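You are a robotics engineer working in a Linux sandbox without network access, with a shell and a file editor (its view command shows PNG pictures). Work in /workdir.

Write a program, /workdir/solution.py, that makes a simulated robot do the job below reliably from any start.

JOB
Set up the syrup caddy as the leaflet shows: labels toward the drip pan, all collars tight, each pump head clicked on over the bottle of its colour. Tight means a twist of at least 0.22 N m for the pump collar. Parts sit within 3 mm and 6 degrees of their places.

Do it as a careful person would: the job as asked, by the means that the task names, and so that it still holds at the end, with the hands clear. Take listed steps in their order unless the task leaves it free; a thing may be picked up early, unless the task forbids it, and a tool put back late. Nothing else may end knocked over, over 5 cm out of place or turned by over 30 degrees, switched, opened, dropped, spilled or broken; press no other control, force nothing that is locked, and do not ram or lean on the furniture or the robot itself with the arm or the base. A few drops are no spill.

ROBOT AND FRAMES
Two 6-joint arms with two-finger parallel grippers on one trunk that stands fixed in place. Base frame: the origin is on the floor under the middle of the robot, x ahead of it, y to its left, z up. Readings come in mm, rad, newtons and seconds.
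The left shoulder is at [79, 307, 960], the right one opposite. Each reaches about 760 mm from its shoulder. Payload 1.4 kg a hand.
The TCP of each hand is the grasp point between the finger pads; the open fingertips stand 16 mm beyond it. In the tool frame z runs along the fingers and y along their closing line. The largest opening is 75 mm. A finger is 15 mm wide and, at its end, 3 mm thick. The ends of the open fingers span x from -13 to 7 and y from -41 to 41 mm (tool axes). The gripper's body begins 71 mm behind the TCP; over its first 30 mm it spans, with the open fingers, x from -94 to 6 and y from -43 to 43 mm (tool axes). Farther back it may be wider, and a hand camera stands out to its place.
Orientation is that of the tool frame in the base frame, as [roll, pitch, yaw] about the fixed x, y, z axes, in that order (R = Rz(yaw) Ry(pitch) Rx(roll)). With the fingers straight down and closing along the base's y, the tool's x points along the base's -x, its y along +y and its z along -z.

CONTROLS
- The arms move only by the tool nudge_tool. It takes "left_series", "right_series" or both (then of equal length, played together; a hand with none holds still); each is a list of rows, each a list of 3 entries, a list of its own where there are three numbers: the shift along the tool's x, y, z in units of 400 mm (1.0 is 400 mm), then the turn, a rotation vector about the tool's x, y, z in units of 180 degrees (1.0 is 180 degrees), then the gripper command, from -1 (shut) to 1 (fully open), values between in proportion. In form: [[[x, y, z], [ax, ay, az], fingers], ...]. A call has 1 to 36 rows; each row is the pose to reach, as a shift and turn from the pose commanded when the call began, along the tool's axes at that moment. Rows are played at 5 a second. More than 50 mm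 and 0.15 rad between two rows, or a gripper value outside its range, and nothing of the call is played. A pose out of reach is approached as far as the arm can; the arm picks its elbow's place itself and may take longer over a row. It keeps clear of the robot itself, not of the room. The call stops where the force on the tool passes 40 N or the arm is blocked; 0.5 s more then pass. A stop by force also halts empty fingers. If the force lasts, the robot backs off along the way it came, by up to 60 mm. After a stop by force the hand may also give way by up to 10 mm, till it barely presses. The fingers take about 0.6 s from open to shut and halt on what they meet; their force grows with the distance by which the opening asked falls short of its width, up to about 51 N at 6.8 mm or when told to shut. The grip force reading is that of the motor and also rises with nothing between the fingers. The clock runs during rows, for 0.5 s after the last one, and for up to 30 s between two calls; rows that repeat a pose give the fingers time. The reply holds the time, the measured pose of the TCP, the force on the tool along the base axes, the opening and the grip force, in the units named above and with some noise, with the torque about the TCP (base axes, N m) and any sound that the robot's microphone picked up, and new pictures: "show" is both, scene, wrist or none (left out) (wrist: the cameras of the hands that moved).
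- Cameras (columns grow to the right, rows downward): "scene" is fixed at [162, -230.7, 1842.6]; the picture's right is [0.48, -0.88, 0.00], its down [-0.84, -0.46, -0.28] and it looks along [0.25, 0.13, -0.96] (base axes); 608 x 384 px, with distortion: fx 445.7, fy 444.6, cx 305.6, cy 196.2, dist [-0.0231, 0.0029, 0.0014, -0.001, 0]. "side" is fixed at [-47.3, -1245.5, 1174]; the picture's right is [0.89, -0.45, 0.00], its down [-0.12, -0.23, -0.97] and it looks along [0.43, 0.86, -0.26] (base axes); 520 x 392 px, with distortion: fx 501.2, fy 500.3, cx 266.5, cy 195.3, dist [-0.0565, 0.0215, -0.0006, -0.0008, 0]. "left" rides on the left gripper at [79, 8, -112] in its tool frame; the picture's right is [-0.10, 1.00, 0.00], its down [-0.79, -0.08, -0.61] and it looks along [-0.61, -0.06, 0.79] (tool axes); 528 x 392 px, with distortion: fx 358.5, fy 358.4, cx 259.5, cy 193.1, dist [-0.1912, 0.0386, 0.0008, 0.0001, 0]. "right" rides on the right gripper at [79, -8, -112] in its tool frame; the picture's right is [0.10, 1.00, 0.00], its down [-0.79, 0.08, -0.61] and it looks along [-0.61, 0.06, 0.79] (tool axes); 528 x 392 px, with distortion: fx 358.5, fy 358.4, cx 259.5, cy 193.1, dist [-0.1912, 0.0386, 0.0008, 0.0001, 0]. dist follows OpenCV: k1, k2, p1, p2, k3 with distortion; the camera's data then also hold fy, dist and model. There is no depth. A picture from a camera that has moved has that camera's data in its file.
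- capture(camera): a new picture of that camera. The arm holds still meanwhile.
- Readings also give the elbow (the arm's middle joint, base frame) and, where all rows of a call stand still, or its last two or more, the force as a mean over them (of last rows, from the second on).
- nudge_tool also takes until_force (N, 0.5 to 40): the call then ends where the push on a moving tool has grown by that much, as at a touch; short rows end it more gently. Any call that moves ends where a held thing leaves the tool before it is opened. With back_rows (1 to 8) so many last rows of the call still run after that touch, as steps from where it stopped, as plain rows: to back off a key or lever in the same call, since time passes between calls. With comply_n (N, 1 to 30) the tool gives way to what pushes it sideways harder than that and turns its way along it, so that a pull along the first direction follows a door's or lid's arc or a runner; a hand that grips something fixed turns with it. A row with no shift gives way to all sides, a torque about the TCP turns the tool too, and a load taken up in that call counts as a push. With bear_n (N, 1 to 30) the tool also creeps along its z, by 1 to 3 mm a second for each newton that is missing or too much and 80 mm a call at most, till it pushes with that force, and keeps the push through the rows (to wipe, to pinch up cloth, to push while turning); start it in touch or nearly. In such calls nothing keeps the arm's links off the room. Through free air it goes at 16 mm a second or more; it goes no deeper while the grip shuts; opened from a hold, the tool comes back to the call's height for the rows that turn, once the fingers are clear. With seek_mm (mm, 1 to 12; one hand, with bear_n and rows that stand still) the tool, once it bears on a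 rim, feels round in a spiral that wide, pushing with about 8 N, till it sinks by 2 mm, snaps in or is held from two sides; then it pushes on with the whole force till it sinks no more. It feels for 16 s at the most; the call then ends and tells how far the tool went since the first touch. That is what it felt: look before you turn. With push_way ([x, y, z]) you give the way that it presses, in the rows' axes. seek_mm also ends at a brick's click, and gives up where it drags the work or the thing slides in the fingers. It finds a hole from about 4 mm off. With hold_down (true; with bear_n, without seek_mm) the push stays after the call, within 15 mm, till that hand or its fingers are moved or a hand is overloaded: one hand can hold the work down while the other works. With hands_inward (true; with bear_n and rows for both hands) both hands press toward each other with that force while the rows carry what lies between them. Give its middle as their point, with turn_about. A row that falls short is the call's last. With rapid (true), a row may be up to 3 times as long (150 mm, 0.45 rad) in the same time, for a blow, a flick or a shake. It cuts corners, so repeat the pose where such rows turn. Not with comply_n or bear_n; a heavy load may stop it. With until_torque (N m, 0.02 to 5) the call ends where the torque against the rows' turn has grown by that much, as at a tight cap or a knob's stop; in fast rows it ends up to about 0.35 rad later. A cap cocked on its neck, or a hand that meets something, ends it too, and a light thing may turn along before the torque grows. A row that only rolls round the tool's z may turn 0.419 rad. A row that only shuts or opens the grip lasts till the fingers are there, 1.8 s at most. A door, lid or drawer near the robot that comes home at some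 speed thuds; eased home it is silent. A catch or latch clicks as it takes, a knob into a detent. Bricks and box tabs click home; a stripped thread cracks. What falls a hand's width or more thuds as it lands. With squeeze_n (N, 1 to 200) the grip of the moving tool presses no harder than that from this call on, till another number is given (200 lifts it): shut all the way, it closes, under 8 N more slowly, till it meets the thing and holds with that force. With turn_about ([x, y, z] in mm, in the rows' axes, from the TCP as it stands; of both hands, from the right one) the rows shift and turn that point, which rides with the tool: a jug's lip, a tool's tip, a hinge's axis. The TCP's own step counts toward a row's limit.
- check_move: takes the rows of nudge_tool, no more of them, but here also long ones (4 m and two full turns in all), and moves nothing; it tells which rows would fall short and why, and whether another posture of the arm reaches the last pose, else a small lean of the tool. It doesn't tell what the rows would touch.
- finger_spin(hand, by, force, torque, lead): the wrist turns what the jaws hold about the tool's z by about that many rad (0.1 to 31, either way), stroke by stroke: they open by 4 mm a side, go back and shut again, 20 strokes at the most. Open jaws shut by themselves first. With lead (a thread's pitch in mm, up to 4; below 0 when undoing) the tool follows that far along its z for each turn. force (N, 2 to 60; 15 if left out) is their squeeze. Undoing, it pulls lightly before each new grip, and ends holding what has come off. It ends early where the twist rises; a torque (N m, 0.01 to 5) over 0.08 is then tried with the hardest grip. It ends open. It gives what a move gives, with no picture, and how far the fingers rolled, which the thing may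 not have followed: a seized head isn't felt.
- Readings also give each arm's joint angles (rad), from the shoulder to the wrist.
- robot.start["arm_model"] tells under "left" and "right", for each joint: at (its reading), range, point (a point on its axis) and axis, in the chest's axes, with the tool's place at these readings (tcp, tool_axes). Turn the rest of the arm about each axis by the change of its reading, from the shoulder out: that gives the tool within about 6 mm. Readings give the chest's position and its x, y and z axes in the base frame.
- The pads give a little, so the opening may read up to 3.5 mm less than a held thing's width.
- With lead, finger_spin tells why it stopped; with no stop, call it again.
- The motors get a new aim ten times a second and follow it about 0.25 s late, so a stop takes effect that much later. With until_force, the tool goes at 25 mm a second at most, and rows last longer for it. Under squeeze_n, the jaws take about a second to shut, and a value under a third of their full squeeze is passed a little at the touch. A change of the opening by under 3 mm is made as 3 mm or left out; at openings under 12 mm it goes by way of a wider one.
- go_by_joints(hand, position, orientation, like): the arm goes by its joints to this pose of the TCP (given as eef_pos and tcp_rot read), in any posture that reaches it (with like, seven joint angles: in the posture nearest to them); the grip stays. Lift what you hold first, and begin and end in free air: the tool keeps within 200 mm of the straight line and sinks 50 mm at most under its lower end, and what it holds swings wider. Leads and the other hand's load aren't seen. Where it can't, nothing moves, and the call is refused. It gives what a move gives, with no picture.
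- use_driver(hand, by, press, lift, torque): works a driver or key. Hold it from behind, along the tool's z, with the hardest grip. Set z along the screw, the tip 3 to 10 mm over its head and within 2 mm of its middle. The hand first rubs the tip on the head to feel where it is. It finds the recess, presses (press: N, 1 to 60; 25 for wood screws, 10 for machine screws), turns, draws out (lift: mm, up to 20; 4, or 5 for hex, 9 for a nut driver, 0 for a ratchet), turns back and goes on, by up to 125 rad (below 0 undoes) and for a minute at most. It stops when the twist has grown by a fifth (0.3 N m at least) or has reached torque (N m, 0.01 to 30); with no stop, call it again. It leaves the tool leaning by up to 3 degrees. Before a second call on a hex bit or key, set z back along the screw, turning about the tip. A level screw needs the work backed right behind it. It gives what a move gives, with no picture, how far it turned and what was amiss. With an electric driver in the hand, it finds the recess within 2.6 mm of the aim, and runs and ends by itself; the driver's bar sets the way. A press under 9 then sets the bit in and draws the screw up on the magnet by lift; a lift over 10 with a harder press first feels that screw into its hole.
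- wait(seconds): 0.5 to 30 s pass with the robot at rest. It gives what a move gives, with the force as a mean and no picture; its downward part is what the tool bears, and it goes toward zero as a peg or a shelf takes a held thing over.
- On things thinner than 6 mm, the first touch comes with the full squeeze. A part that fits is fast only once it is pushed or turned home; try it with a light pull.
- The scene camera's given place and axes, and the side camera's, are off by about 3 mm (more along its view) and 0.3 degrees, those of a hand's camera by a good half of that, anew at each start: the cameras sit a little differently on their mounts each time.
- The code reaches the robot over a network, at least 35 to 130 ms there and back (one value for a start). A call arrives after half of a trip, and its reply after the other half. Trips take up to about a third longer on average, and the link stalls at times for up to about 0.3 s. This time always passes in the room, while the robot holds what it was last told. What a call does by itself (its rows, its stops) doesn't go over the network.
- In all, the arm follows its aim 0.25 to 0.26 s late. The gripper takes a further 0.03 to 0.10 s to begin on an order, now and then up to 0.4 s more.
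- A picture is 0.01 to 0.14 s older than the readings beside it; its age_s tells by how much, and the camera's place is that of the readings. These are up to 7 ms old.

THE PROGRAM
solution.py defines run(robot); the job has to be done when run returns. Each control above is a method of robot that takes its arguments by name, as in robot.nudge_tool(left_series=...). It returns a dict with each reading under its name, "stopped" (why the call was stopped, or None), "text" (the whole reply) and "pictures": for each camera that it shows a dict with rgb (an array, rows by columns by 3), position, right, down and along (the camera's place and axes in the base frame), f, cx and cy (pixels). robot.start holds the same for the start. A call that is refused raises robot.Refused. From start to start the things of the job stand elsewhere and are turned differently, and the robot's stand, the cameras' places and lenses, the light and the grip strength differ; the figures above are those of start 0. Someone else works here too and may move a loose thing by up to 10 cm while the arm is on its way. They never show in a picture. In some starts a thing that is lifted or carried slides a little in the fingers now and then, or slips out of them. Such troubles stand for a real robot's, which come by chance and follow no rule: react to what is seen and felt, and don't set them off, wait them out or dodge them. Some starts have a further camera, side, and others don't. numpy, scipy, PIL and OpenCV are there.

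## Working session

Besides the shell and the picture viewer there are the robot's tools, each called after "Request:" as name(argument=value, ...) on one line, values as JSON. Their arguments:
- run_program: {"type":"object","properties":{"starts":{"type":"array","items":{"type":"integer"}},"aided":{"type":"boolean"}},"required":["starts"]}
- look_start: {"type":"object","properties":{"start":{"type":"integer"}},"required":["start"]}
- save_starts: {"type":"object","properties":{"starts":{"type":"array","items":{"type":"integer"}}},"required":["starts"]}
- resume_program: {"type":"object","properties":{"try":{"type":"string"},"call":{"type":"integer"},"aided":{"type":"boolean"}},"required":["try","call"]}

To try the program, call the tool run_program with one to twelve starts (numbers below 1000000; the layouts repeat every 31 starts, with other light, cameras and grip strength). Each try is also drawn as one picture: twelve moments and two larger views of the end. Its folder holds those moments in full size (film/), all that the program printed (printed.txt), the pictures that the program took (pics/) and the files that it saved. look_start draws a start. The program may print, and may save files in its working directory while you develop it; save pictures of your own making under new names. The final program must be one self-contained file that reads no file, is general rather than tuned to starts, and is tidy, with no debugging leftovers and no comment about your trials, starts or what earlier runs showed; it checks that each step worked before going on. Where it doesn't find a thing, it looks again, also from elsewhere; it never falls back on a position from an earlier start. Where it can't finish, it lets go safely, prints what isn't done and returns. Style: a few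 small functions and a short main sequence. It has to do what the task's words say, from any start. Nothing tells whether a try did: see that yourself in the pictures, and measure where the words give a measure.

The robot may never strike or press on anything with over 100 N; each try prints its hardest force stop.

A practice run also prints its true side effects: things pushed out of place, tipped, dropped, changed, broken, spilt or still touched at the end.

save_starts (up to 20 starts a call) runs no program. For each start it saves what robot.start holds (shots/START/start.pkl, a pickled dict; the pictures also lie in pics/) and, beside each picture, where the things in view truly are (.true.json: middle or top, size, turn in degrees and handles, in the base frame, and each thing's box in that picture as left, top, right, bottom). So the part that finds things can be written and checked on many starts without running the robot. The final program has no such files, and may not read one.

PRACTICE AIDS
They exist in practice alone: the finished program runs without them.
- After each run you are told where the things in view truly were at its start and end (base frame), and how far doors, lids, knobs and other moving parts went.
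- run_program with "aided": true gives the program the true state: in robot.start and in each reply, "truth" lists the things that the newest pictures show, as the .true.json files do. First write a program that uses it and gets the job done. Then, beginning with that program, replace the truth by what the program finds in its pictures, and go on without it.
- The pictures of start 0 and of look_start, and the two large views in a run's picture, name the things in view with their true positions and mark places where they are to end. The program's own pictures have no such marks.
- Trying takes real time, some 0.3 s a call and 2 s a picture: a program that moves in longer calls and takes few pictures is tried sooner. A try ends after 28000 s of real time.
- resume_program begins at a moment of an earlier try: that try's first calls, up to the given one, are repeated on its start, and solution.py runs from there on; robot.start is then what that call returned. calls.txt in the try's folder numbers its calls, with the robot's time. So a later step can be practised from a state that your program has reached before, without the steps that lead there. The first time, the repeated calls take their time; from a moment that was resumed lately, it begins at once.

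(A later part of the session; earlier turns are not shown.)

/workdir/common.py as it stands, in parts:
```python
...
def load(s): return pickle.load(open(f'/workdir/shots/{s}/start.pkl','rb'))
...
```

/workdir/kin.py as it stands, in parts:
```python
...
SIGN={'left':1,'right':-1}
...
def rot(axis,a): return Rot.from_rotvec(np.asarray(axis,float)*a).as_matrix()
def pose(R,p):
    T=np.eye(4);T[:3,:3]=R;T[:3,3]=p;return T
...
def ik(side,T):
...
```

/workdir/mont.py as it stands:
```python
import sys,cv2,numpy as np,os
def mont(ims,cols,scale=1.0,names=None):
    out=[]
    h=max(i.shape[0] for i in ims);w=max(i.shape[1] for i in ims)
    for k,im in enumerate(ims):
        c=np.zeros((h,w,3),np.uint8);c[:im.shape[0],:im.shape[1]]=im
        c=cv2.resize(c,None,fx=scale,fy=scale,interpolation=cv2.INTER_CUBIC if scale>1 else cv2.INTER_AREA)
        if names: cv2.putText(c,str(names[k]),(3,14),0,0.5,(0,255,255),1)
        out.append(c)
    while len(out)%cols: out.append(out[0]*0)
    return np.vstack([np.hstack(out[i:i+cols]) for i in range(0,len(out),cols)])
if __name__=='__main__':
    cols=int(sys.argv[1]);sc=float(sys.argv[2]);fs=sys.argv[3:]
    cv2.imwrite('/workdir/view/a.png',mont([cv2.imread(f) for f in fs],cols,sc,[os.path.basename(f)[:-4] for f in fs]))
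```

```bash
mkdir -p /workdir/src; cd /workdir
cat > vis.py <<'E'
import cv2,numpy as np
from kin import *
inv=np.linalg.inv
def move(T,P): return P@T[:3,:3].T+T[:3,3]
def unit(v): return v/np.maximum(np.linalg.norm(v,axis=-1,keepdims=True),1e-9)
def twist(x): return pose(Rot.from_rotvec(x[3:]).as_matrix(),x[:3])
def untwist(T): return np.r_[T[:3,3],Rot.from_matrix(T[:3,:3]).as_rotvec()]
def flat(x,y,z,yaw): return pose(rot([0,0,1],yaw),[x,y,z])
def line(a,b,rho=0.0):
    a,b=np.array(a,float),np.array(b,float);n=max(2,int(round(np.linalg.norm(b-a))))
    return np.c_[a+(b-a)*((np.arange(n)+.5)/n)[:,None],np.tile(unit(b-a),(n,1)),np.full(n,rho)]
def ring(x,y,z,a,b,r,rho=0.0):
    out=[]
    for k in range(4):
        R=rot([0,0,1],k*np.pi/2);p,q=((a-r,b-r),(b-r,a-r))[k%2];c=R@[p,q,0]+[x,y,z]
        if q>0.5: out.append(line(R@[p+r,-q,0]+[x,y,z],R@[p+r,q,0]+[x,y,z],rho))
        n=int(round(r*np.pi/2));t=(np.arange(n)+.5)/max(n,1)*np.pi/2+k*np.pi/2
        u=np.c_[np.cos(t),np.sin(t),0*t];out.append(np.c_[c+r*u,-u[:,1],u[:,0],0*t,np.full(n,rho)])
    return np.vstack(out)
def prism_edges(s):
    x,y,z0,z1,a,b,r,f=s
    corners={(x+i*(a-r),y+j*(b-r)) for i in(-1,1) for j in(-1,1)}
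    return np.vstack([ring(x,y,z,a-f,b-f,max(r-f,0),f) for z in(z0+f,z1-f)]+[line((*c,z0+f),(*c,z1-f),r) for c in sorted(corners)])
def rod(z0,z1,r,f=0.0): return (0,0,z0,z1,r,r,r,f)
def depth(solids,P):
    """signed distance to the nearest of the prisms"""
    d=np.full(P.shape[:-1],1e9)
    for x,y,z0,z1,a,b,r,f in solids:
        u,v=np.abs(P[...,0]-x)-a+r,np.abs(P[...,1]-y)-b+r
        u=np.hypot(np.maximum(u,0),np.maximum(v,0))+np.minimum(np.maximum(u,v),0)-r+f
        v=np.abs(P[...,2]-(z0+z1)/2)-(z1-z0)/2+f
        d=np.minimum(d,np.hypot(np.maximum(u,0),np.maximum(v,0))+np.minimum(np.maximum(u,v),0)-f)
    return d
STEPS=np.r_[0:12:1.5,12:160:4.0]
def hidden(solids,P,eye,tol=0.4):
    return depth(solids,P[:,None]+unit(eye-P)[:,None]*STEPS[:,None]).min(1)<-tol
def outline(shape,eye,every=1,vis=True):
    E=shape['edges'][::every];P,Tn,rho=E[:,:3],E[:,3:6],E[:,6:]
    n=unit(np.cross(Tn,P-eye));k=rho[:,0]>0
    P,Tn=np.vstack([P+rho*n,(P-rho*n)[k]]),np.vstack([Tn,Tn[k]])
    if not vis: return P,Tn
    k=~hidden(shape['solids'],P,eye)
    return P[k],Tn[k]
def shape(solids,extra=(),blind=()):
    return dict(solids=list(solids)+list(blind),edges=np.vstack([prism_edges(s) for s in solids]+list(extra)))
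def campose(p): return pose(np.c_[p['right'],p['down'],p['along']],p['position'])
def pix(p,P):
    z=np.maximum(P[...,2],1e-3);x,y=P[...,0]/z,P[...,1]/z;r2=np.minimum(x*x+y*y,1.6);k1,k2,p1,p2,k3=p['dist']
    g=1+r2*(k1+r2*(k2+r2*k3))
    return np.stack([p['f']*(x*g+2*p1*x*y+p2*(r2+2*x*x))+p['cx'],p['fy']*(y*g+p1*(r2+2*y*y)+2*p2*x*y)+p['cy']],-1)
def sample(im,uv): 
    return cv2.remap(im,uv[...,0].astype(np.float32),uv[...,1].astype(np.float32),cv2.INTER_LINEAR,borderMode=cv2.BORDER_REPLICATE)
def prep(p):
    if 'tone' not in p: p['tone']=cv2.GaussianBlur(np.sqrt(p['rgb'].astype(np.float32)/255+0.01)*100,(0,0),0.7)
    return p['tone']
def normals(p,T,P,Tn):
    uv=pix(p,move(T,P));t=unit(pix(p,move(T,P+0.2*Tn))-uv)
    return uv,np.c_[-t[:,1],t[:,0]],t
def profile(p,uv,n,t,reach):
    s=np.arange(-reach-1,reach+1.01,0.5)
    line_=uv[:,None]+n[:,None]*s[:,None]
    v=sum(sample(prep(p),line_+k*t[:,None]) for k in(-1,0,1))/3
    return s[1:-1],np.linalg.norm(v[:,2:]-v[:,:-2],axis=2)
def match(p,uv,n,t,reach):
    s,g=profile(p,uv,n,t,reach)
    a,b,c=g[:,:-2],g[:,1:-1],g[:,2:]
    peak=(b>=a)&(b>c)&(b>1.2)
    score=peak*np.sqrt(b)*np.exp(-(s[1:-1]/reach)**2)
    j=score.argmax(1);i=np.arange(len(j));a,b,c=a[i,j],b[i,j],c[i,j]
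    off=s[1:-1][j]+0.25*(a-c)/np.minimum(a-2*b+c,-1e-6)
    good=score.max(1)>0
    return np.where(good,off,0),good*b/(b+4)
def draw(p,items,k=2,box=None):
    im=cv2.resize(np.ascontiguousarray(p['rgb'][...,::-1]),None,fx=k,fy=k,interpolation=cv2.INTER_CUBIC)
    for sh,T in items:
        P,_=outline(sh,inv(T)[:3,3],2)
        for u,v in pix(p,move(T,P)):
            if abs(u)<2000 and abs(v)<2000: cv2.circle(im,(int((u+.5)*k-.5),int((v+.5)*k-.5)),0 if k<3 else 1,(0,255,0),-1)
    return im if box is None else im[box[1]*k:box[3]*k,box[0]*k:box[2]*k]
def caddy(yb=65,yf=-10,pitch=78,pw=47.6,pc=27.3,zt=18,rl=101,r0=-59,r1=-17.3,lw=55.5,l0=26.7,l1=39.8):
    lab=[(lw,yf-.3,l0),(-lw,yf-.3,l0),(-lw,yf-.3,l1),(lw,yf-.3,l1)]
    low=(0,0,0,zt,120,65,0,0);E=prism_edges(low);E=E[(E[:,1]<yf)|(E[:,2]<zt-.1)]
    return shape([(0,(yb+yf)/2,zt,42,120,(yb-yf)/2,0,0)],[E]+[ring(k*pitch,pc,42,pw/2,pw/2,0) for k in(-1,0,1)]+[ring(0,(r0+r1)/2,zt,rl,(r1-r0)/2,0)]+[line(lab[i-1],lab[i]) for i in range(4)],[low])
def finger_mask(p,side,w=75):
    g=p['rgb'].astype(int);dark=((g.max(2)<125)&(g.max(2)-g.min(2)<22)).astype(np.uint8)
    n,lab=cv2.connectedComponents(cv2.morphologyEx(dark,cv2.MORPH_OPEN,np.ones((3,3))))
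    m=np.isin(lab,[l for l in np.unique(lab[370,100:430]) if l]);m[:132]=0;m[300:]=1
    return cv2.dilate(m.astype(np.uint8),np.ones((9,9)))
def inside(p,uv,mask):
    h,w=mask.shape;k=(uv[:,0]>3)&(uv[:,0]<w-4)&(uv[:,1]>3)&(uv[:,1]<h-4)
    k[k]=mask[uv[k,1].astype(int),uv[k,0].astype(int)]==0
    return k
def shift_search(p,uv,n,span,mask):
    """the shift of the outline in the picture that lies best on edges"""
    im=cv2.GaussianBlur(prep(p),(0,0),0.8);gx,gy=cv2.Sobel(im,-1,1,0)/8,cv2.Sobel(im,-1,0,1)/8
    J=np.dstack([(gx*gx).sum(2),(gx*gy).sum(2),(gy*gy).sum(2)])*(mask==0)[...,None].astype(np.float32)
    d=np.mgrid[-span:span+1:1.5,-span:span+1:1.5].reshape(2,-1).T
    v=sample(J,uv[None]+d[:,None]);a=v[...,0]*n[:,0]**2+2*v[...,1]*n[:,0]*n[:,1]+v[...,2]*n[:,1]**2;tot=v[...,0]+v[...,2]
    sc=((2*a-tot)/(tot+1.5)).mean(1);return d[sc.argmax()],sc.max()
E
cat > t4.py <<'E'
from common import *
from vis import *
from mont import mont
import sys
np.set_printoptions(precision=2,suppress=True,linewidth=190)
def fitcam(p,side,items,x0=None,span=28):
    """items: (shape, world pose); returns the error of the camera pose in camera axes about the camera"""
    C=campose(p);mask=finger_mask(p,side);x=np.zeros(6) if x0 is None else x0.copy()
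    def pts(x):
        T=inv(C@twist(x));PP=[];TT=[]
        for sh,W in items:
            P,Tn=outline(sh,inv(T@W)[:3,3],3);PP.append(move(W,P));TT.append(Tn@W[:3,:3].T)
        P,Tn=np.vstack(PP),np.vstack(TT);k=inside(p,pix(p,move(T,P)),mask)&(move(T,P)[:,2]>40);return P[k],Tn[k]
    best=(-9,x)
    for roll in np.radians([-4.5,-3,-1.5,0,1.5,3,4.5]) if span else []:
        y=x+[0,0,0,0,0,roll];P,Tn=pts(y)
        if len(P)<60: return None
        uv,n,t=normals(p,inv(C@twist(y)),P,Tn);d,sc=shift_search(p,uv,n,span,mask)
        if sc>best[0]: best=(sc,y+[0,0,0,d[1]/358,-d[0]/358,0])
    x=best[1];xp=x.copy()
    for reach in (7,5,4,3,2,2,1.5,1.5):
        P,Tn=pts(x)
        if len(P)<60: return None
        uv,n,t=normals(p,inv(C@twist(x)),P,Tn);off,w=match(p,uv,n,t,reach)
        H=np.stack([((pix(p,move(inv(C@twist(x+e)),P))-uv)*n).sum(1)/e.sum() for e in np.diag([.1]*3+[.001]*3)],1)
        dx=np.zeros(6);L=np.diag(1/np.array([10,10,10,.05,.05,.05])**2)
        for it in range(6):
            r=off-H@dx;W=w/(1+(r/(reach/4))**2)**2
            dx=np.linalg.solve(H.T@(H*W[:,None])+L,H.T@(W*off)+L@(xp-x))
        x=x+dx
    return x,np.linalg.inv(H.T@(H*W[:,None])+L),(np.abs(r)<.7)[w>.2].sum()/len(r),len(r)
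def tpose(t): return flat(*t['centre'][:2],t['foot_top_z'][0],np.radians(t['yaw']))
if __name__=='__main__':
  ims=[];out=[]
  for run in sys.argv[1:]:
    log=pickle.load(open(f'runs/{run}/log.pkl','rb'))
    for i,e in enumerate(log):
        if e['tag']!='snap' or e['side'] not in e['reply']['pictures']: continue
        p=e['reply']['pictures'][e['side']];t=[t for t in e['reply']['truth'] if t['name']=='syrup caddy']
        if not t: continue
        items=[(caddy(),tpose(t[0]))];r=fitcam(p,e['side'],items)
        if r is None: continue
        x,S,fr,n=r;C=campose(p)@twist(x)
        st=e.get('state',log[i-1]['reply']);side=e['side']
        if side+'_tcp_rot' not in st: continue
        M=pose(Rot.from_euler('xyz',st[side+'_tcp_rot']).as_matrix(),st[side+'_eef_pos']);X=inv(M)@campose(p)
        E=untwist(inv(M)@C@inv(X))
        print(i,side[0],'q',ik(side,M),'tool err',E[:3].round(1),np.degrees(E[3:]),'sd',np.sqrt(np.diag(S))[:3].round(1),'%.2f'%fr,n)
        ims.append(draw(p,[(s,inv(C)@W) for s,W in items],1))
  cv2.imwrite('view/a.png',mont(ims[:12],4,0.9))
E
python3 t4.py 004_start0 005_start10
```

```text
1 r q [ 0.    0.04  1.71  1.41  1.57 -0.  ] tool err [ 3.  -2.2  0.3] [ 2.01  0.88 -2.04] sd [3.7 2.9 1.6] 0.80 692
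3 r q [ 0.12  0.4   1.24  1.25  1.56 -0.04] tool err [ 4.1 -3.6 -0.4] [ 1.82  1.14 -2.18] sd [2.2 2.  0.7] 0.81 814
5 r q [ 0.14  0.71  1.15  1.03  1.56 -0.03] tool err [ 4.  -3.4  0.1] [ 1.89  0.72 -2.21] sd [0.9 1.  0.4] 0.76 648
14 r q [-0.33  0.53  1.37  0.9   1.51 -0.14] tool err [ 2.3  0.9 -1.1] [ 0.89  1.53 -2.22] sd [1.5 1.7 1.1] 0.83 375
16 r q [ 0.03  0.47  1.56  1.1   1.56 -0.15] tool err [ 1.2 -1.5 -2.1] [ 1.96  1.36 -1.81] sd [1.6 1.6 0.7] 0.82 646
18 r q [0.23 0.57 1.76 0.8  1.56 0.05] tool err [-2.7 -2.  -8.6] [ 1.87  0.34 -2.41] sd [3.7 1.9 1.3] 0.50 436
22 r q [-0.25  0.26  1.88  1.02  1.57 -0.42] tool err [ 1.6  0.5 -8.2] [ 1.19  0.4  -1.87] sd [4.4 3.8 2.9] 0.57 367
24 l q [0.39 0.46 1.36 1.16 1.57 0.04] tool err [ 4.3 -1.3 -0.6] [-0.19 -1.57  0.05] sd [2.4 2.8 2.5] 0.67 714
26 l q [0.45 0.57 1.55 0.83 1.58 0.1 ] tool err [ 5.4 -7.3 -9.8] [ 0.77 -4.13  1.32] sd [3.7 3.4 4.5] 0.51 473
28 l q [ 0.63  0.43  1.43  1.08  1.3  -0.9 ] tool err [-0.8 -2.  -2.4] [-1.48 -0.12  0.18] sd [1.8 2.1 1.3] 0.55 627
30 l q [0.47 0.51 1.27 1.17 1.59 0.1 ] tool err [ 4.4 -3.8 -1.7] [-0.25 -1.59  0.38] sd [1.7 2.3 2.1] 0.68 757
2 r q [0.23 0.95 0.55 1.46 1.6  0.22] tool err [ 6.8 -3.1 -1.9] [ 1.02  0.56 -2.64] sd [1.1 1.6 1. ] 0.75 585
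4 r q [0.25 0.31 1.73 0.51 1.61 0.07] tool err [ 5.8 -2.7 -0.4] [ 0.72  1.26 -3.09] sd [0.9 1.5 0.9] 0.85 594
6 r q [ 0.14  0.53  1.38  0.88  1.17 -0.83] tool err [1.1 3.6 1.4] [ 0.01  0.59 -2.81] sd [1.1 0.9 0.7] 0.67 898
11 r q [0.26 0.43 1.54 0.81 1.61 0.08] tool err [ 4.4 -1.  -0.3] [ 0.66  0.98 -3.27] sd [0.9 1.1 0.8] 0.78 798
13 r q [0.27 0.1  2.19 0.09 1.63 0.07] tool err [ 6.5 -3.4 -0.7] [ 0.73  1.18 -3.23] sd [0.9 1.1 1. ] 0.78 734
15 r q [ 0.06  0.32  1.8   0.69  0.95 -1.05] tool err [0.2 1.3 3.7] [-0.46  0.26 -2.64] sd [1.1 1.2 0.9] 0.56 1036
18 r q [ 0.68  0.59  1.29  1.26  1.58 -0.  ] tool err [ 1.  -1.2  2.3] [ 1.46  1.37 -2.36] sd [1.9 2.6 0.8] 0.79 661
20 r q [0.67 0.59 1.48 1.01 1.62 0.65] tool err [-1.2 -3.   0.9] [ 2.    1.91 -3.07] sd [2.  2.5 1.1] 0.81 487
22 r q [ 0.75  0.67  1.4   1.05  1.58 -0.63] tool err [ 2.3 -2.8  4.1] [ 0.41  1.66 -2.55] sd [1.6 1.4 1.1] 0.74 428
24 r q [0.75 0.31 2.08 0.36 1.73 0.37] tool err [ 4.1 -6.1  5.2] [ 1.48  1.06 -3.57] sd [2.1 1.2 1.6] 0.78 725
27 r q [0.61 0.52 1.35 0.84 1.58 0.01] tool err [ 5.5 -3.   2.8] [ 1.3   1.31 -3.19] sd [1.  1.2 0.3] 0.85 890
29 r q [0.7  0.78 1.06 0.91 1.77 0.48] tool err [ 4.7 -5.5  4.8] [ 1.85  0.53 -3.47] sd [1.2 0.8 0.3] 0.78 781
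31 r q [ 0.49  0.66  1.35  0.69  1.31 -0.49] tool err [4.8 0.  5.1] [ 0.35  1.18 -3.21] sd [0.6 0.7 0.3] 0.79 759
33 r q [0.63 0.65 1.49 0.38 1.62 0.08] tool err [ 5.  -6.1  4.1] [ 0.73  1.43 -3.68] sd [0.6 0.6 0.2] 0.76 742
36 l q [ 0.32  0.43  1.3   1.4   1.57 -0.03] tool err [ 3.1  0.9 -0.8] [ 0.03 -0.89 -2.58] sd [2.7 3.2 1.5] 0.64 630
38 l q [ 0.32  0.04  1.96  0.81  1.57 -0.03] tool err [ 3.4 -1.2 -3.4] [-0.33 -0.44 -2.39] sd [2.8 2.8 1.7] 0.53 750
40 l q [ 0.16  0.17  1.79  1.05  1.25 -1.21] tool err [ 3.4 -3.   0.6] [-0.97 -0.6  -1.58] sd [1.3 2.2 1.1] 0.61 796
42 l q [0.45 0.2  1.76 1.03 1.87 1.12] tool err [ 2.6  4.1 -6.9] [ 0.24  0.2  -2.87] sd [3.3 2.6 2.5] 0.69 462
45 l q [-0.11  0.62  1.39  0.95  1.56 -0.11] tool err [-1.7 -0.8  2.5] [ 0.94 -0.27 -2.22] sd [6.3 5.8 3.7] 0.48 142
54 l q [0.2  0.65 1.33 0.89 1.61 0.19] tool err [ 2.3  2.3 -2.9] [ 0.32 -0.53 -2.47] sd [1.3 1.7 1. ] 0.57 524
56 l q [0.19 0.86 1.2  0.83 1.61 0.18] tool err [ 3.8  2.1 -6.6] [-0.23  0.62 -2.61] sd [1.2 1.6 1. ] 0.53 308
58 l q [0.26 0.86 1.25 0.85 1.96 1.09] tool err [-1.4  2.9 -3. ] [-0.31 -0.15 -2.28] sd [1.9 2.2 1.9] 0.80 69
72 r q [0.46 0.85 1.27 0.42 1.57 0.02] tool err [ 5.  -2.4  1.9] [ 0.52  1.65 -3.48] sd [0.3 0.5 0.3] 0.79 635
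75 r q [0.46 0.94 1.27 0.31 1.57 0.02] tool err [ 3.9 -1.   1.7] [ 0.65  2.47 -3.16] sd [0.4 0.4 0.2] 0.64 603
78 r q [0.56 0.68 1.83 0.02 1.66 0.09] tool err [ 5.6 -7.   2.5] [ 1.38  1.78 -3.22] sd [0.3 0.4 0.3] 0.60 758
81 r q [0.55 0.48 1.65 0.43 1.65 0.1 ] tool err [ 5.8 -4.7  2.7] [ 1.41  1.37 -3.33] sd [0.7 0.8 0.3] 0.80 881
```

```bash
cd /workdir; cat > t5.py <<'E'
from t4 import *
import inspect
def getpics(runs):
    out=[]
    for run in runs:
        log=pickle.load(open(f'runs/{run}/log.pkl','rb'))
        for i,e in enumerate(log):
            if e['tag']!='snap' or e['side'] not in e['reply']['pictures']: continue
            out.append((run,i,e['side'],e['reply']['pictures'][e['side']],e['reply']['truth'],e))
    return out
def geofit(fn,views,free,priors=None,reaches=(2.5,2,1.5,1.5,1.5),g=None):
    """views: [p,side,T(cam<-obj),prior sd(6)]; fits shape parameters and each view's pose"""
    g=g or {k:v.default for k,v in inspect.signature(fn).parameters.items()}
    nf=len(free);T0=[v[2].copy() for v in views];X=np.zeros((len(views),6))
    for reach in reaches:
        sh=fn(**g);alt=[fn(**{**g,k:g[k]+1e-3}) for k in free]
        rows=[]
        for vi,(p,side,_,sd) in enumerate(views):
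            T=T0[vi]@twist(X[vi]);eye=inv(T)[:3,3];P,Tn=outline(sh,eye,1,False)
            k=~hidden(sh['solids'],P,eye)&inside(p,pix(p,move(T,P)),finger_mask(p,side))
            uv,n,t=normals(p,T,P[k],Tn[k]);off,w=match(p,uv,n,t,reach)
            H=np.zeros((k.sum(),nf+6*len(views)))
            for j,a in enumerate(alt):
                Pa=outline(a,eye,1,False)[0]
                if len(Pa)==len(P): H[:,j]=((pix(p,move(T,Pa[k]))-uv)*n).sum(1)/1e-3
            for j,e in enumerate(np.diag([.01]*3+[1e-4]*3)): H[:,nf+6*vi+j]=((pix(p,move(T0[vi]@twist(X[vi]+e),P[k]))-uv)*n).sum(1)/e.sum()
            rows.append((H,off,w))
        H,off,w=[np.concatenate(a) for a in zip(*rows)]
        L=np.diag(1/np.r_[[2.]*nf,np.concatenate([v[3] for v in views])]**2);dx=np.zeros(H.shape[1]);x=np.r_[np.zeros(nf),X.ravel()]
        for it in range(6):
            r=off-H@dx;W=w/(1+(r/(reach/4))**2)**2;A=H.T@(H*W[:,None])+L
            dx=np.linalg.solve(A,H.T@(W*off)-L@x)
        for j,k in enumerate(free): g[k]+=dx[j]
        X+=dx[nf:].reshape(-1,6)
    sd=np.sqrt(np.diag(inv(A)))
    print({k:'%.2f±%.2f'%(g[k],sd[j]) for j,k in enumerate(free)},'inl',(np.abs(r)<.5)[w>.2].mean().round(2))
    for vi,v in enumerate(views): v[2]=T0[vi]@twist(X[vi])
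    return g
if __name__=='__main__':
    views=[]
    for run,i,side,p,tr,e in getpics(['004_start0','005_start10']):
        t=[t for t in tr if t['name']=='syrup caddy']
        if not t or side!='right': continue
        r=fitcam(p,side,[(caddy(),tpose(t[0]))])
        if r and r[2]>.74: views.append([p,side,inv(campose(p)@twist(r[0]))@tpose(t[0]),np.array([10,10,10,.05,.05,.05])])
    g=geofit(caddy,views,'yb yf pitch pw pc zt rl r0 r1 lw l0 l1'.split())
    cv2.imwrite('view/a.png',mont([draw(v[0],[(caddy(**g),v[2])],2,(30,0,500,230)) for v in views[2::3][:4]],2))
E
python3 t5.py
```

```text
{'yb': '65.10±0.08', 'yf': '-8.99±0.04', 'pitch': '78.15±0.03', 'pw': '47.73±0.04', 'pc': '28.02±0.05', 'zt': '18.79±0.04', 'rl': '101.38±0.07', 'r0': '-58.51±0.05', 'r1': '-16.78±0.05', 'lw': '55.34±0.08', 'l0': '27.01±0.05', 'l1': '40.35±0.05'} inl 0.84
```

View /workdir/view/a.png

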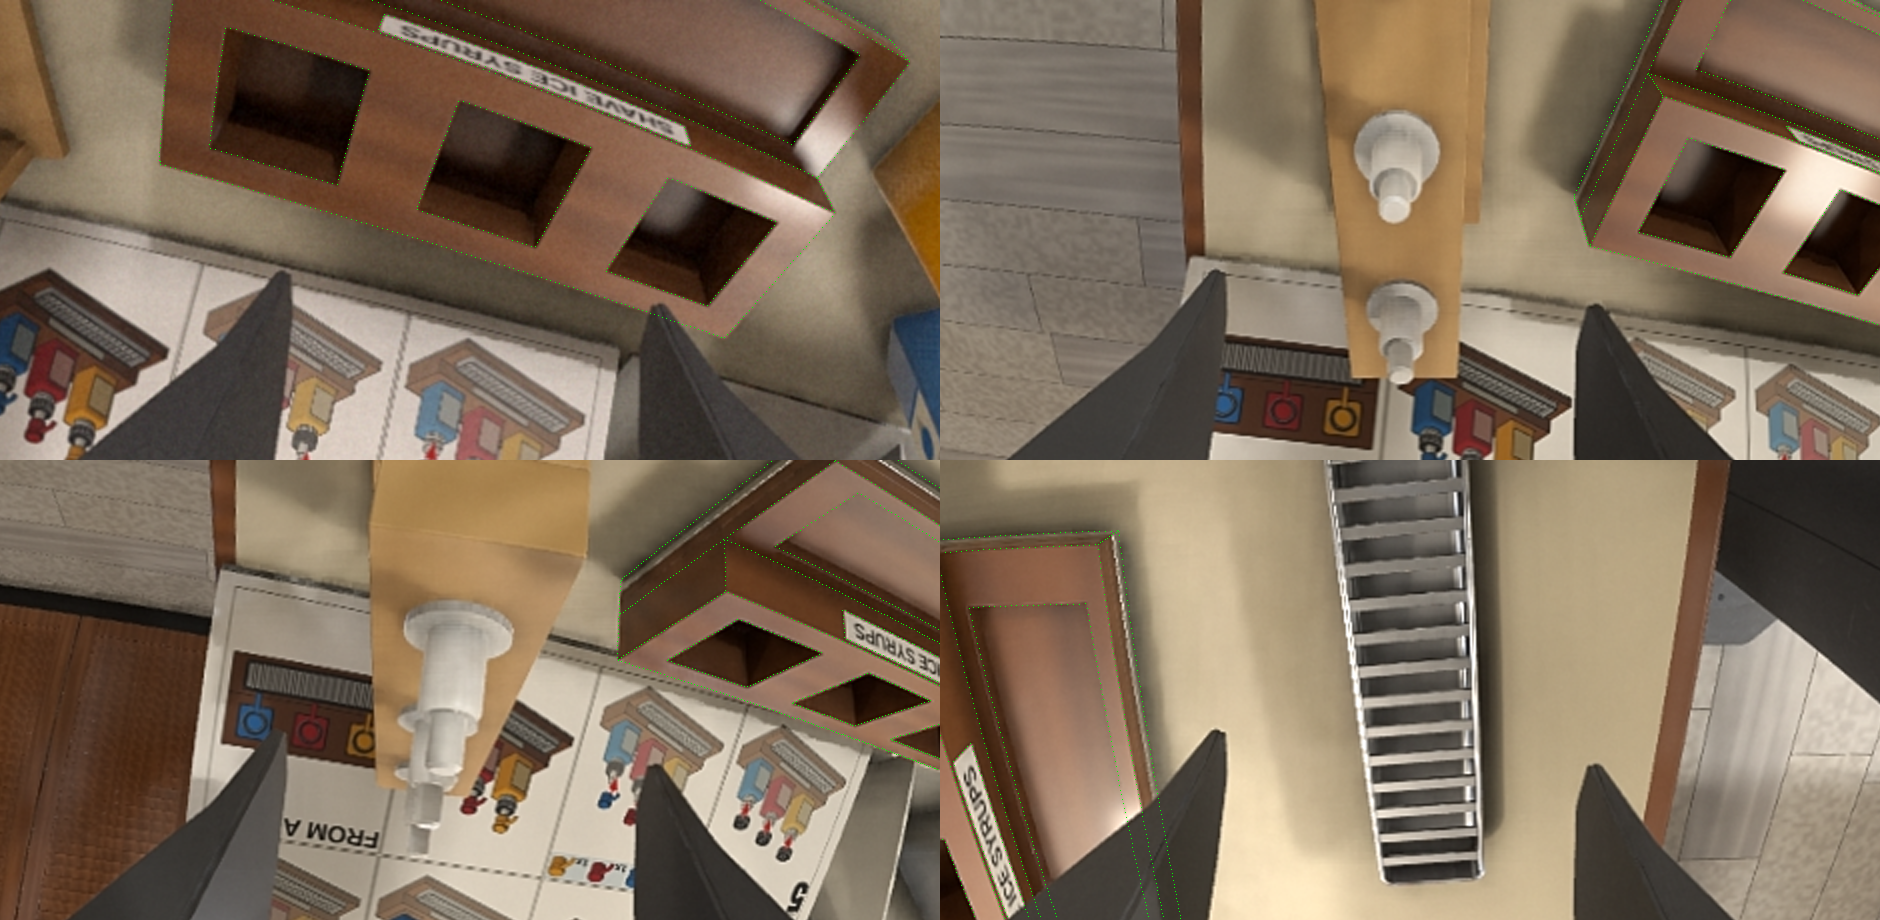

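```bash
cd /workdir; cat >> vis.py <<'E'
def above(sh,z): return dict(sh,edges=sh['edges'][sh['edges'][:,2]>z])
_caddy=caddy
def caddy(yb=65,yf=-9,pitch=78,pw=47.6,pc=28,zt=18,rl=100.8,r0=-58.5,r1=-16.9,lw=55.3,l0=27,l1=40.3):
    return above(_caddy(yb,yf,pitch,pw,pc,zt,rl,r0,r1,lw,l0,l1),4)
def bottle(h=106,r=4,f=3,nb=14.5,nz=114,nr=13.2,nf=1.5,ni=9,a=23):
    return above(shape([(0,0,0,h,a,a,r,f),rod(h-3,nz,nb,0.5),rod(h-3,126,nr,nf)],[ring(0,0,126,ni,ni,ni)]),-1)
def collar(R=17.7,h=15.5,ri=7.4,f=0.5): return shape([rod(0,h,R,f)],[ring(0,0,h,ri,ri,ri)])
def head(R=13.5,z=18,r=11,f=1.5,sl=37,sz=20.5,sr=2.8,h=25):
    return shape([rod(z,h,R,f),rod(0,z+1,r,0.5)],[line((0,-15,sz),(0,-sl,sz),sr)])
def pump(fr=12,fz=102,br=7,bz=122,sr=4.4,sf=0.5,bf=.5): return shape([rod(100,fz,fr),rod(101,bz,br,bf),rod(101,134,sr,sf)])
def pan(a=100,b=20,h=18,r=5): return shape([(0,0,0,h,a,b,r,0)])
def rack(a=85,b=17,z=96,pa=95,pb=35,pz=6,w=14):
    return above(shape([(0,0,z,112,a,b,0,0),(0,0,0,pz,pa,pb,0,0),(a-w/2,0,pz,z,w/2,b,0,0),(-a+w/2,0,pz,z,w/2,b,0,0)]),2)
E
cat > t6.py <<'E'
from t5 import *
ERR={('004_start0','right'):[3.5,-2.5,0,1.9,.9,-2.1],('004_start0','left'):[4,-2,-1,-.3,-1.5,.2],('005_start10','right'):[4,-2,1,1,1.1,-3],('005_start10','left'):[3,0,-2,0,-.4,-2.4]}
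def camT(run,side,p):
    s=SIGN[side];X=pose(np.c_[unit(np.array([-.1*s,1,0])),unit(np.array([-.79,-.08*s,-.61])),unit(np.array([-.61,-.06*s,.79]))],[79,8*s,-112])
    X[:3,:3]=Rot.from_matrix(X[:3,:3]).as_matrix();e=np.array(ERR[run,side],float);e[3:]=np.radians(e[3:])
    return campose(p)@inv(X)@twist(e)@X
def collect(fn,names,maxd,off=(0,0,0),pics=None,span=14):
    views=[];sh=fn()
    for run,i,side,p,tr,e in pics:
        if run=='005_start10' and i>70: continue
        for t in tr:
            if not any(n in t['name'] for n in names) or 'leaflet' in t['name']: continue
            T=inv(camT(run,side,p))@tpose(t)@twist(np.r_[off,0,0,0.]);c=move(T,np.array([[0,0,t['size'][2]*.9]]))
            if np.linalg.norm(c)>maxd or c[0,2]<50: continue
            P,Tn=outline(sh,inv(T)[:3,3],1);uv,n,_=normals(p,T,P,Tn);m=finger_mask(p,side);k=inside(p,uv,m)
            if k.mean()<(.7 if fn not in(rack,bottle) else .5): continue
            d,sc=shift_search(p,uv[k],n[k],span,m)
            views.append([p,side,twist(np.array([0,0,0,-d[1]/358,d[0]/358,0]))@T,np.array([6,6,4,.012,.012,.05])])
    return views
def crop(v,sh,r,k,z):
    u,w=pix(v[0],move(v[2],np.array([[0,0,z]])))[0].astype(int);im=draw(v[0],[(sh,v[2])],k);im=np.pad(im,((r*k,r*k),(r*k,r*k),(0,0)))
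    return im[max(w,0)*k:(max(w,0)+2*r)*k,max(u,0)*k:(max(u,0)+2*r)*k][::-1,::-1].copy()
if __name__=='__main__':
    pics=getpics(['004_start0','005_start10']);ims=[]
    for fn,names,maxd,off,free,r,z in [(collar,['collar'],230,(0,0,0),'h ri',45,10),(head,['head'],260,(0,14.5,0),'z r sz sr f',45,15),(pump,['syrup pump'],210,(0,0,0),'fz br bz sr',45,117),(bottle,['bottle'],270,(0,0,0),'h r f nb nz nr ni',45,110)]:
        views=collect(fn,names,maxd,off,pics);print(fn.__name__,len(views))
        g=geofit(fn,views,free.split(),reaches=(4,3,3,2,2,1.5,1.5,1.5))
        ims+=[crop(v,fn(**g),r,4,z) for v in (views*5)[::max(1,len(views)//5)][:5]]
    cv2.imwrite('view/a.png',mont(ims,5))
    for fn,names,maxd,free in [(rack,['rack'],330,'a b z pa pb pz w'),(pan,['pan'],330,'r h'),(caddy,['syrup caddy'],330,'yb yf pitch pw pc zt rl r0 r1 lw l0 l1')]:
        views=collect(fn,names,maxd,(0,0,0),[p for p in pics if p[2]=='right']);print(fn.__name__,len(views))
        g=geofit(fn,views,free.split(),reaches=(6,5,4,3,3,2,2,1.5,1.5,1.5))
        if fn!=caddy: cv2.imwrite(f'view/{fn.__name__}.png',mont([draw(v[0],[(fn(**g),v[2])],2,(0,0,470,200)) for v in (views*4)[::max(1,len(views)//4)][:4]],2))
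E
python3 t6.py
```

```text
collar 6
{'h': '15.50±2.00', 'ri': '7.21±0.06'} inl 0.73
head 7
{'z': '19.17±0.34', 'r': '11.19±0.09', 'sz': '20.85±0.37', 'sr': '3.28±0.05', 'f': '1.04±0.08'} inl 0.76
pump 13
{'fz': '102.46±0.08', 'br': '6.96±0.04', 'bz': '122.13±0.10', 'sr': '4.06±0.04'} inl 0.69
bottle 7
{'h': '105.18±0.17', 'r': '5.27±0.30', 'f': '3.45±0.28', 'nb': '15.34±0.10', 'nz': '113.39±0.21', 'nr': '13.51±0.08', 'ni': '8.14±0.07'} inl 0.63
rack 6
{'a': '86.60±0.69', 'b': '17.30±0.14', 'z': '93.80±0.21', 'pa': '99.31±0.79', 'pb': '35.37±0.27', 'pz': '4.46±0.84', 'w': '13.32±0.23'} inl 0.7
pan 6
{'r': '4.15±0.33', 'h': '13.89±0.21'} inl 0.78
caddy 4
{'yb': '64.95±0.14', 'yf': '-9.02±0.07', 'pitch': '78.03±0.06', 'pw': '47.72±0.06', 'pc': '27.90±0.10', 'zt': '18.77±0.08', 'rl': '101.31±0.14', 'r0': '-58.44±0.08', 'r1': '-16.75±0.10', 'lw': '55.23±0.12', 'l0': '27.02±0.09', 'l1': '40.33±0.08'} inl 0.89
```

View /workdir/view/a.png

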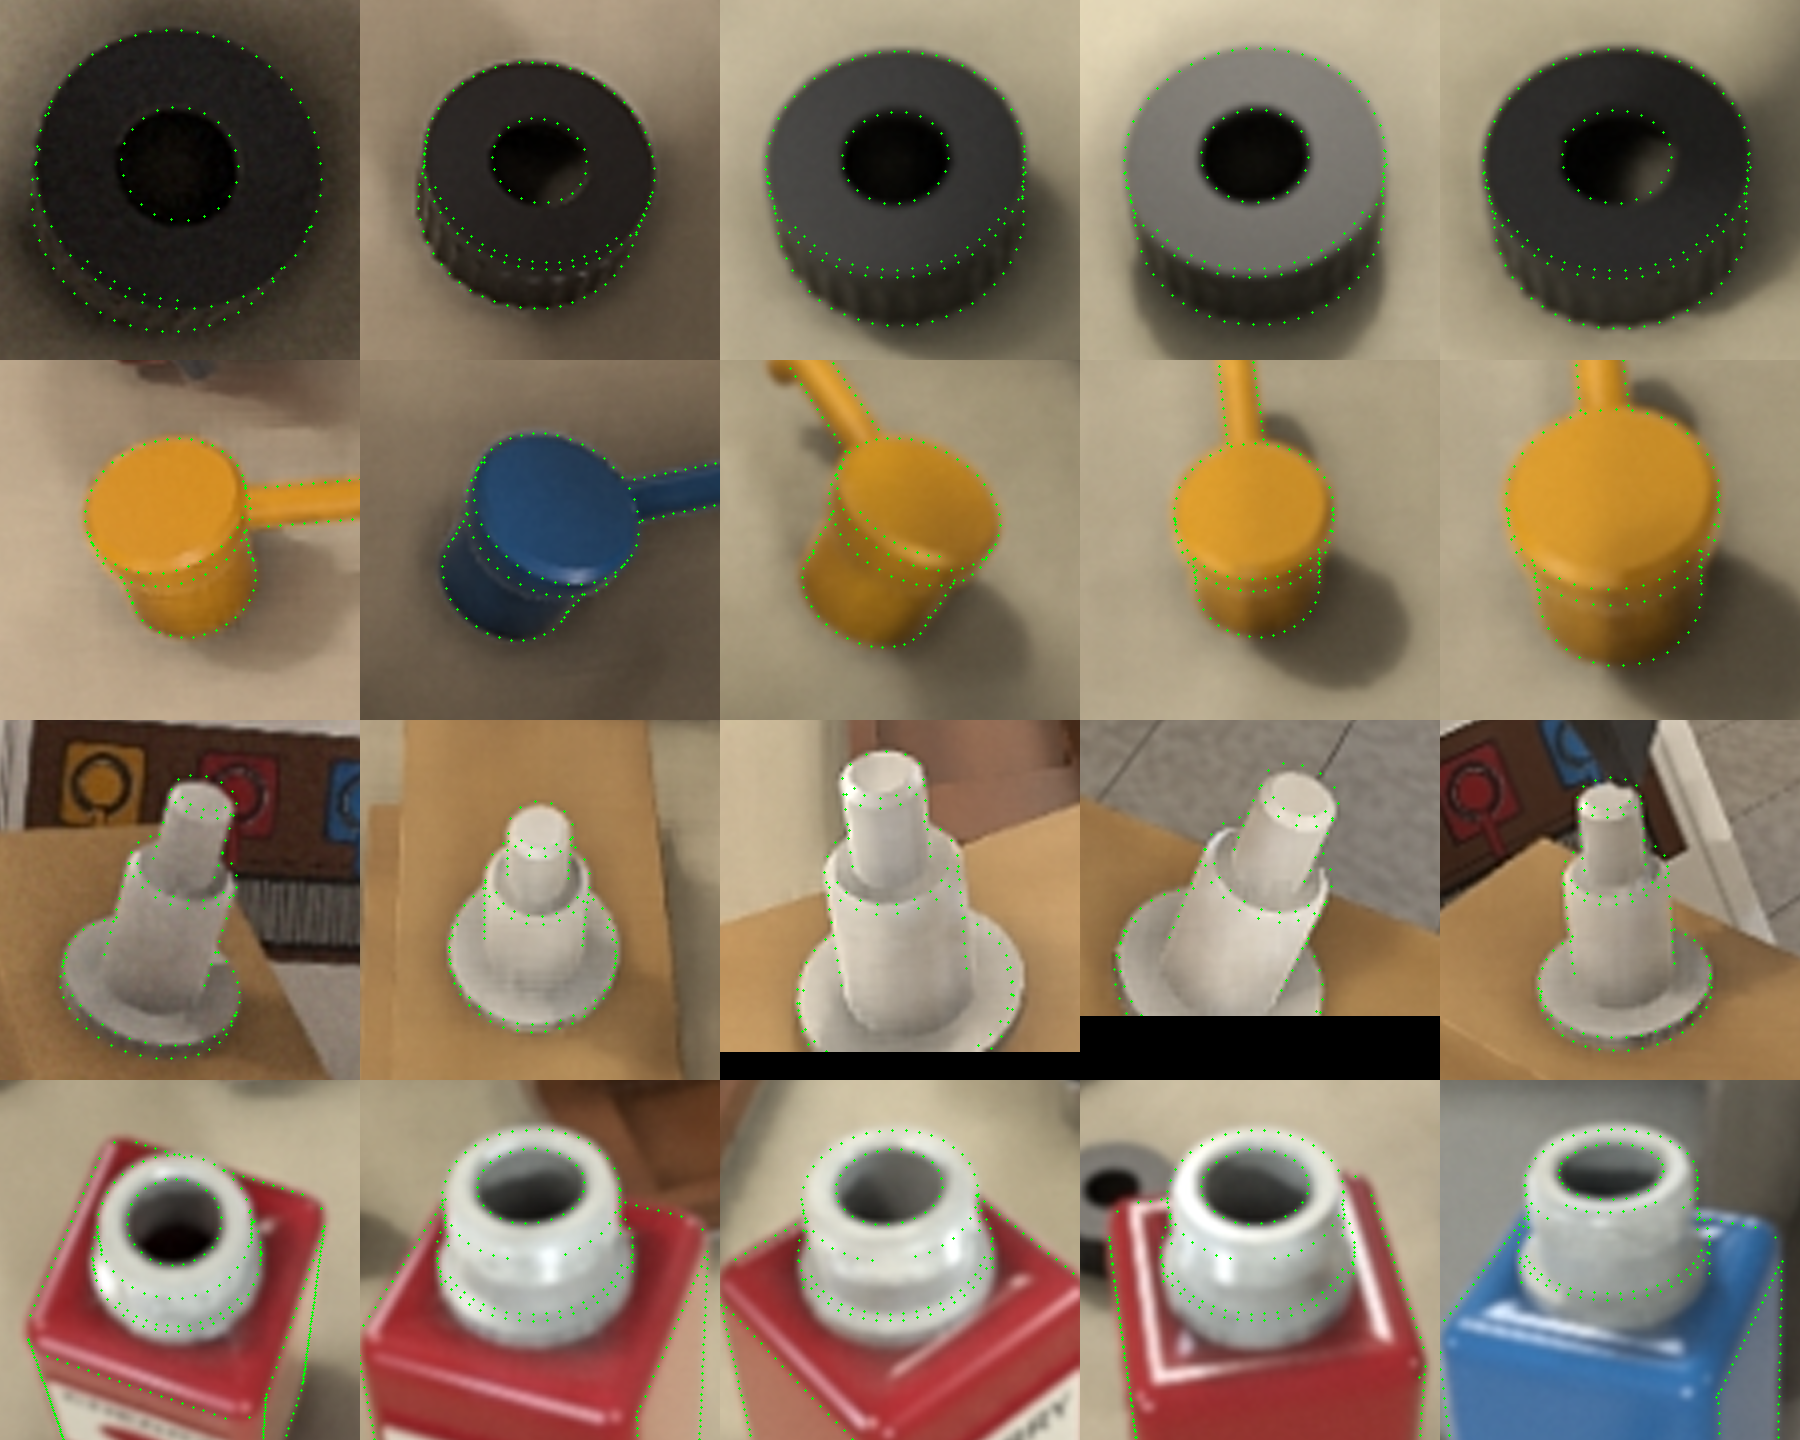

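```bash
cd /workdir; python3 -c "
from common import *
a=cv2.imread('view/rack.png')[:400];b=cv2.imread('view/pan.png')[400:]
c=cv2.imread('runs/005_start10/pics/030_right.png')[0:170,70:440];d=cv2.imread('runs/005_start10/pics/028_right.png')[70:240,130:500]
cv2.imwrite('view/a.png',np.vstack([a,b,cv2.resize(np.hstack([c,d]),(1880,432),interpolation=cv2.INTER_CUBIC)]))
"
```

```text
(no output)
```

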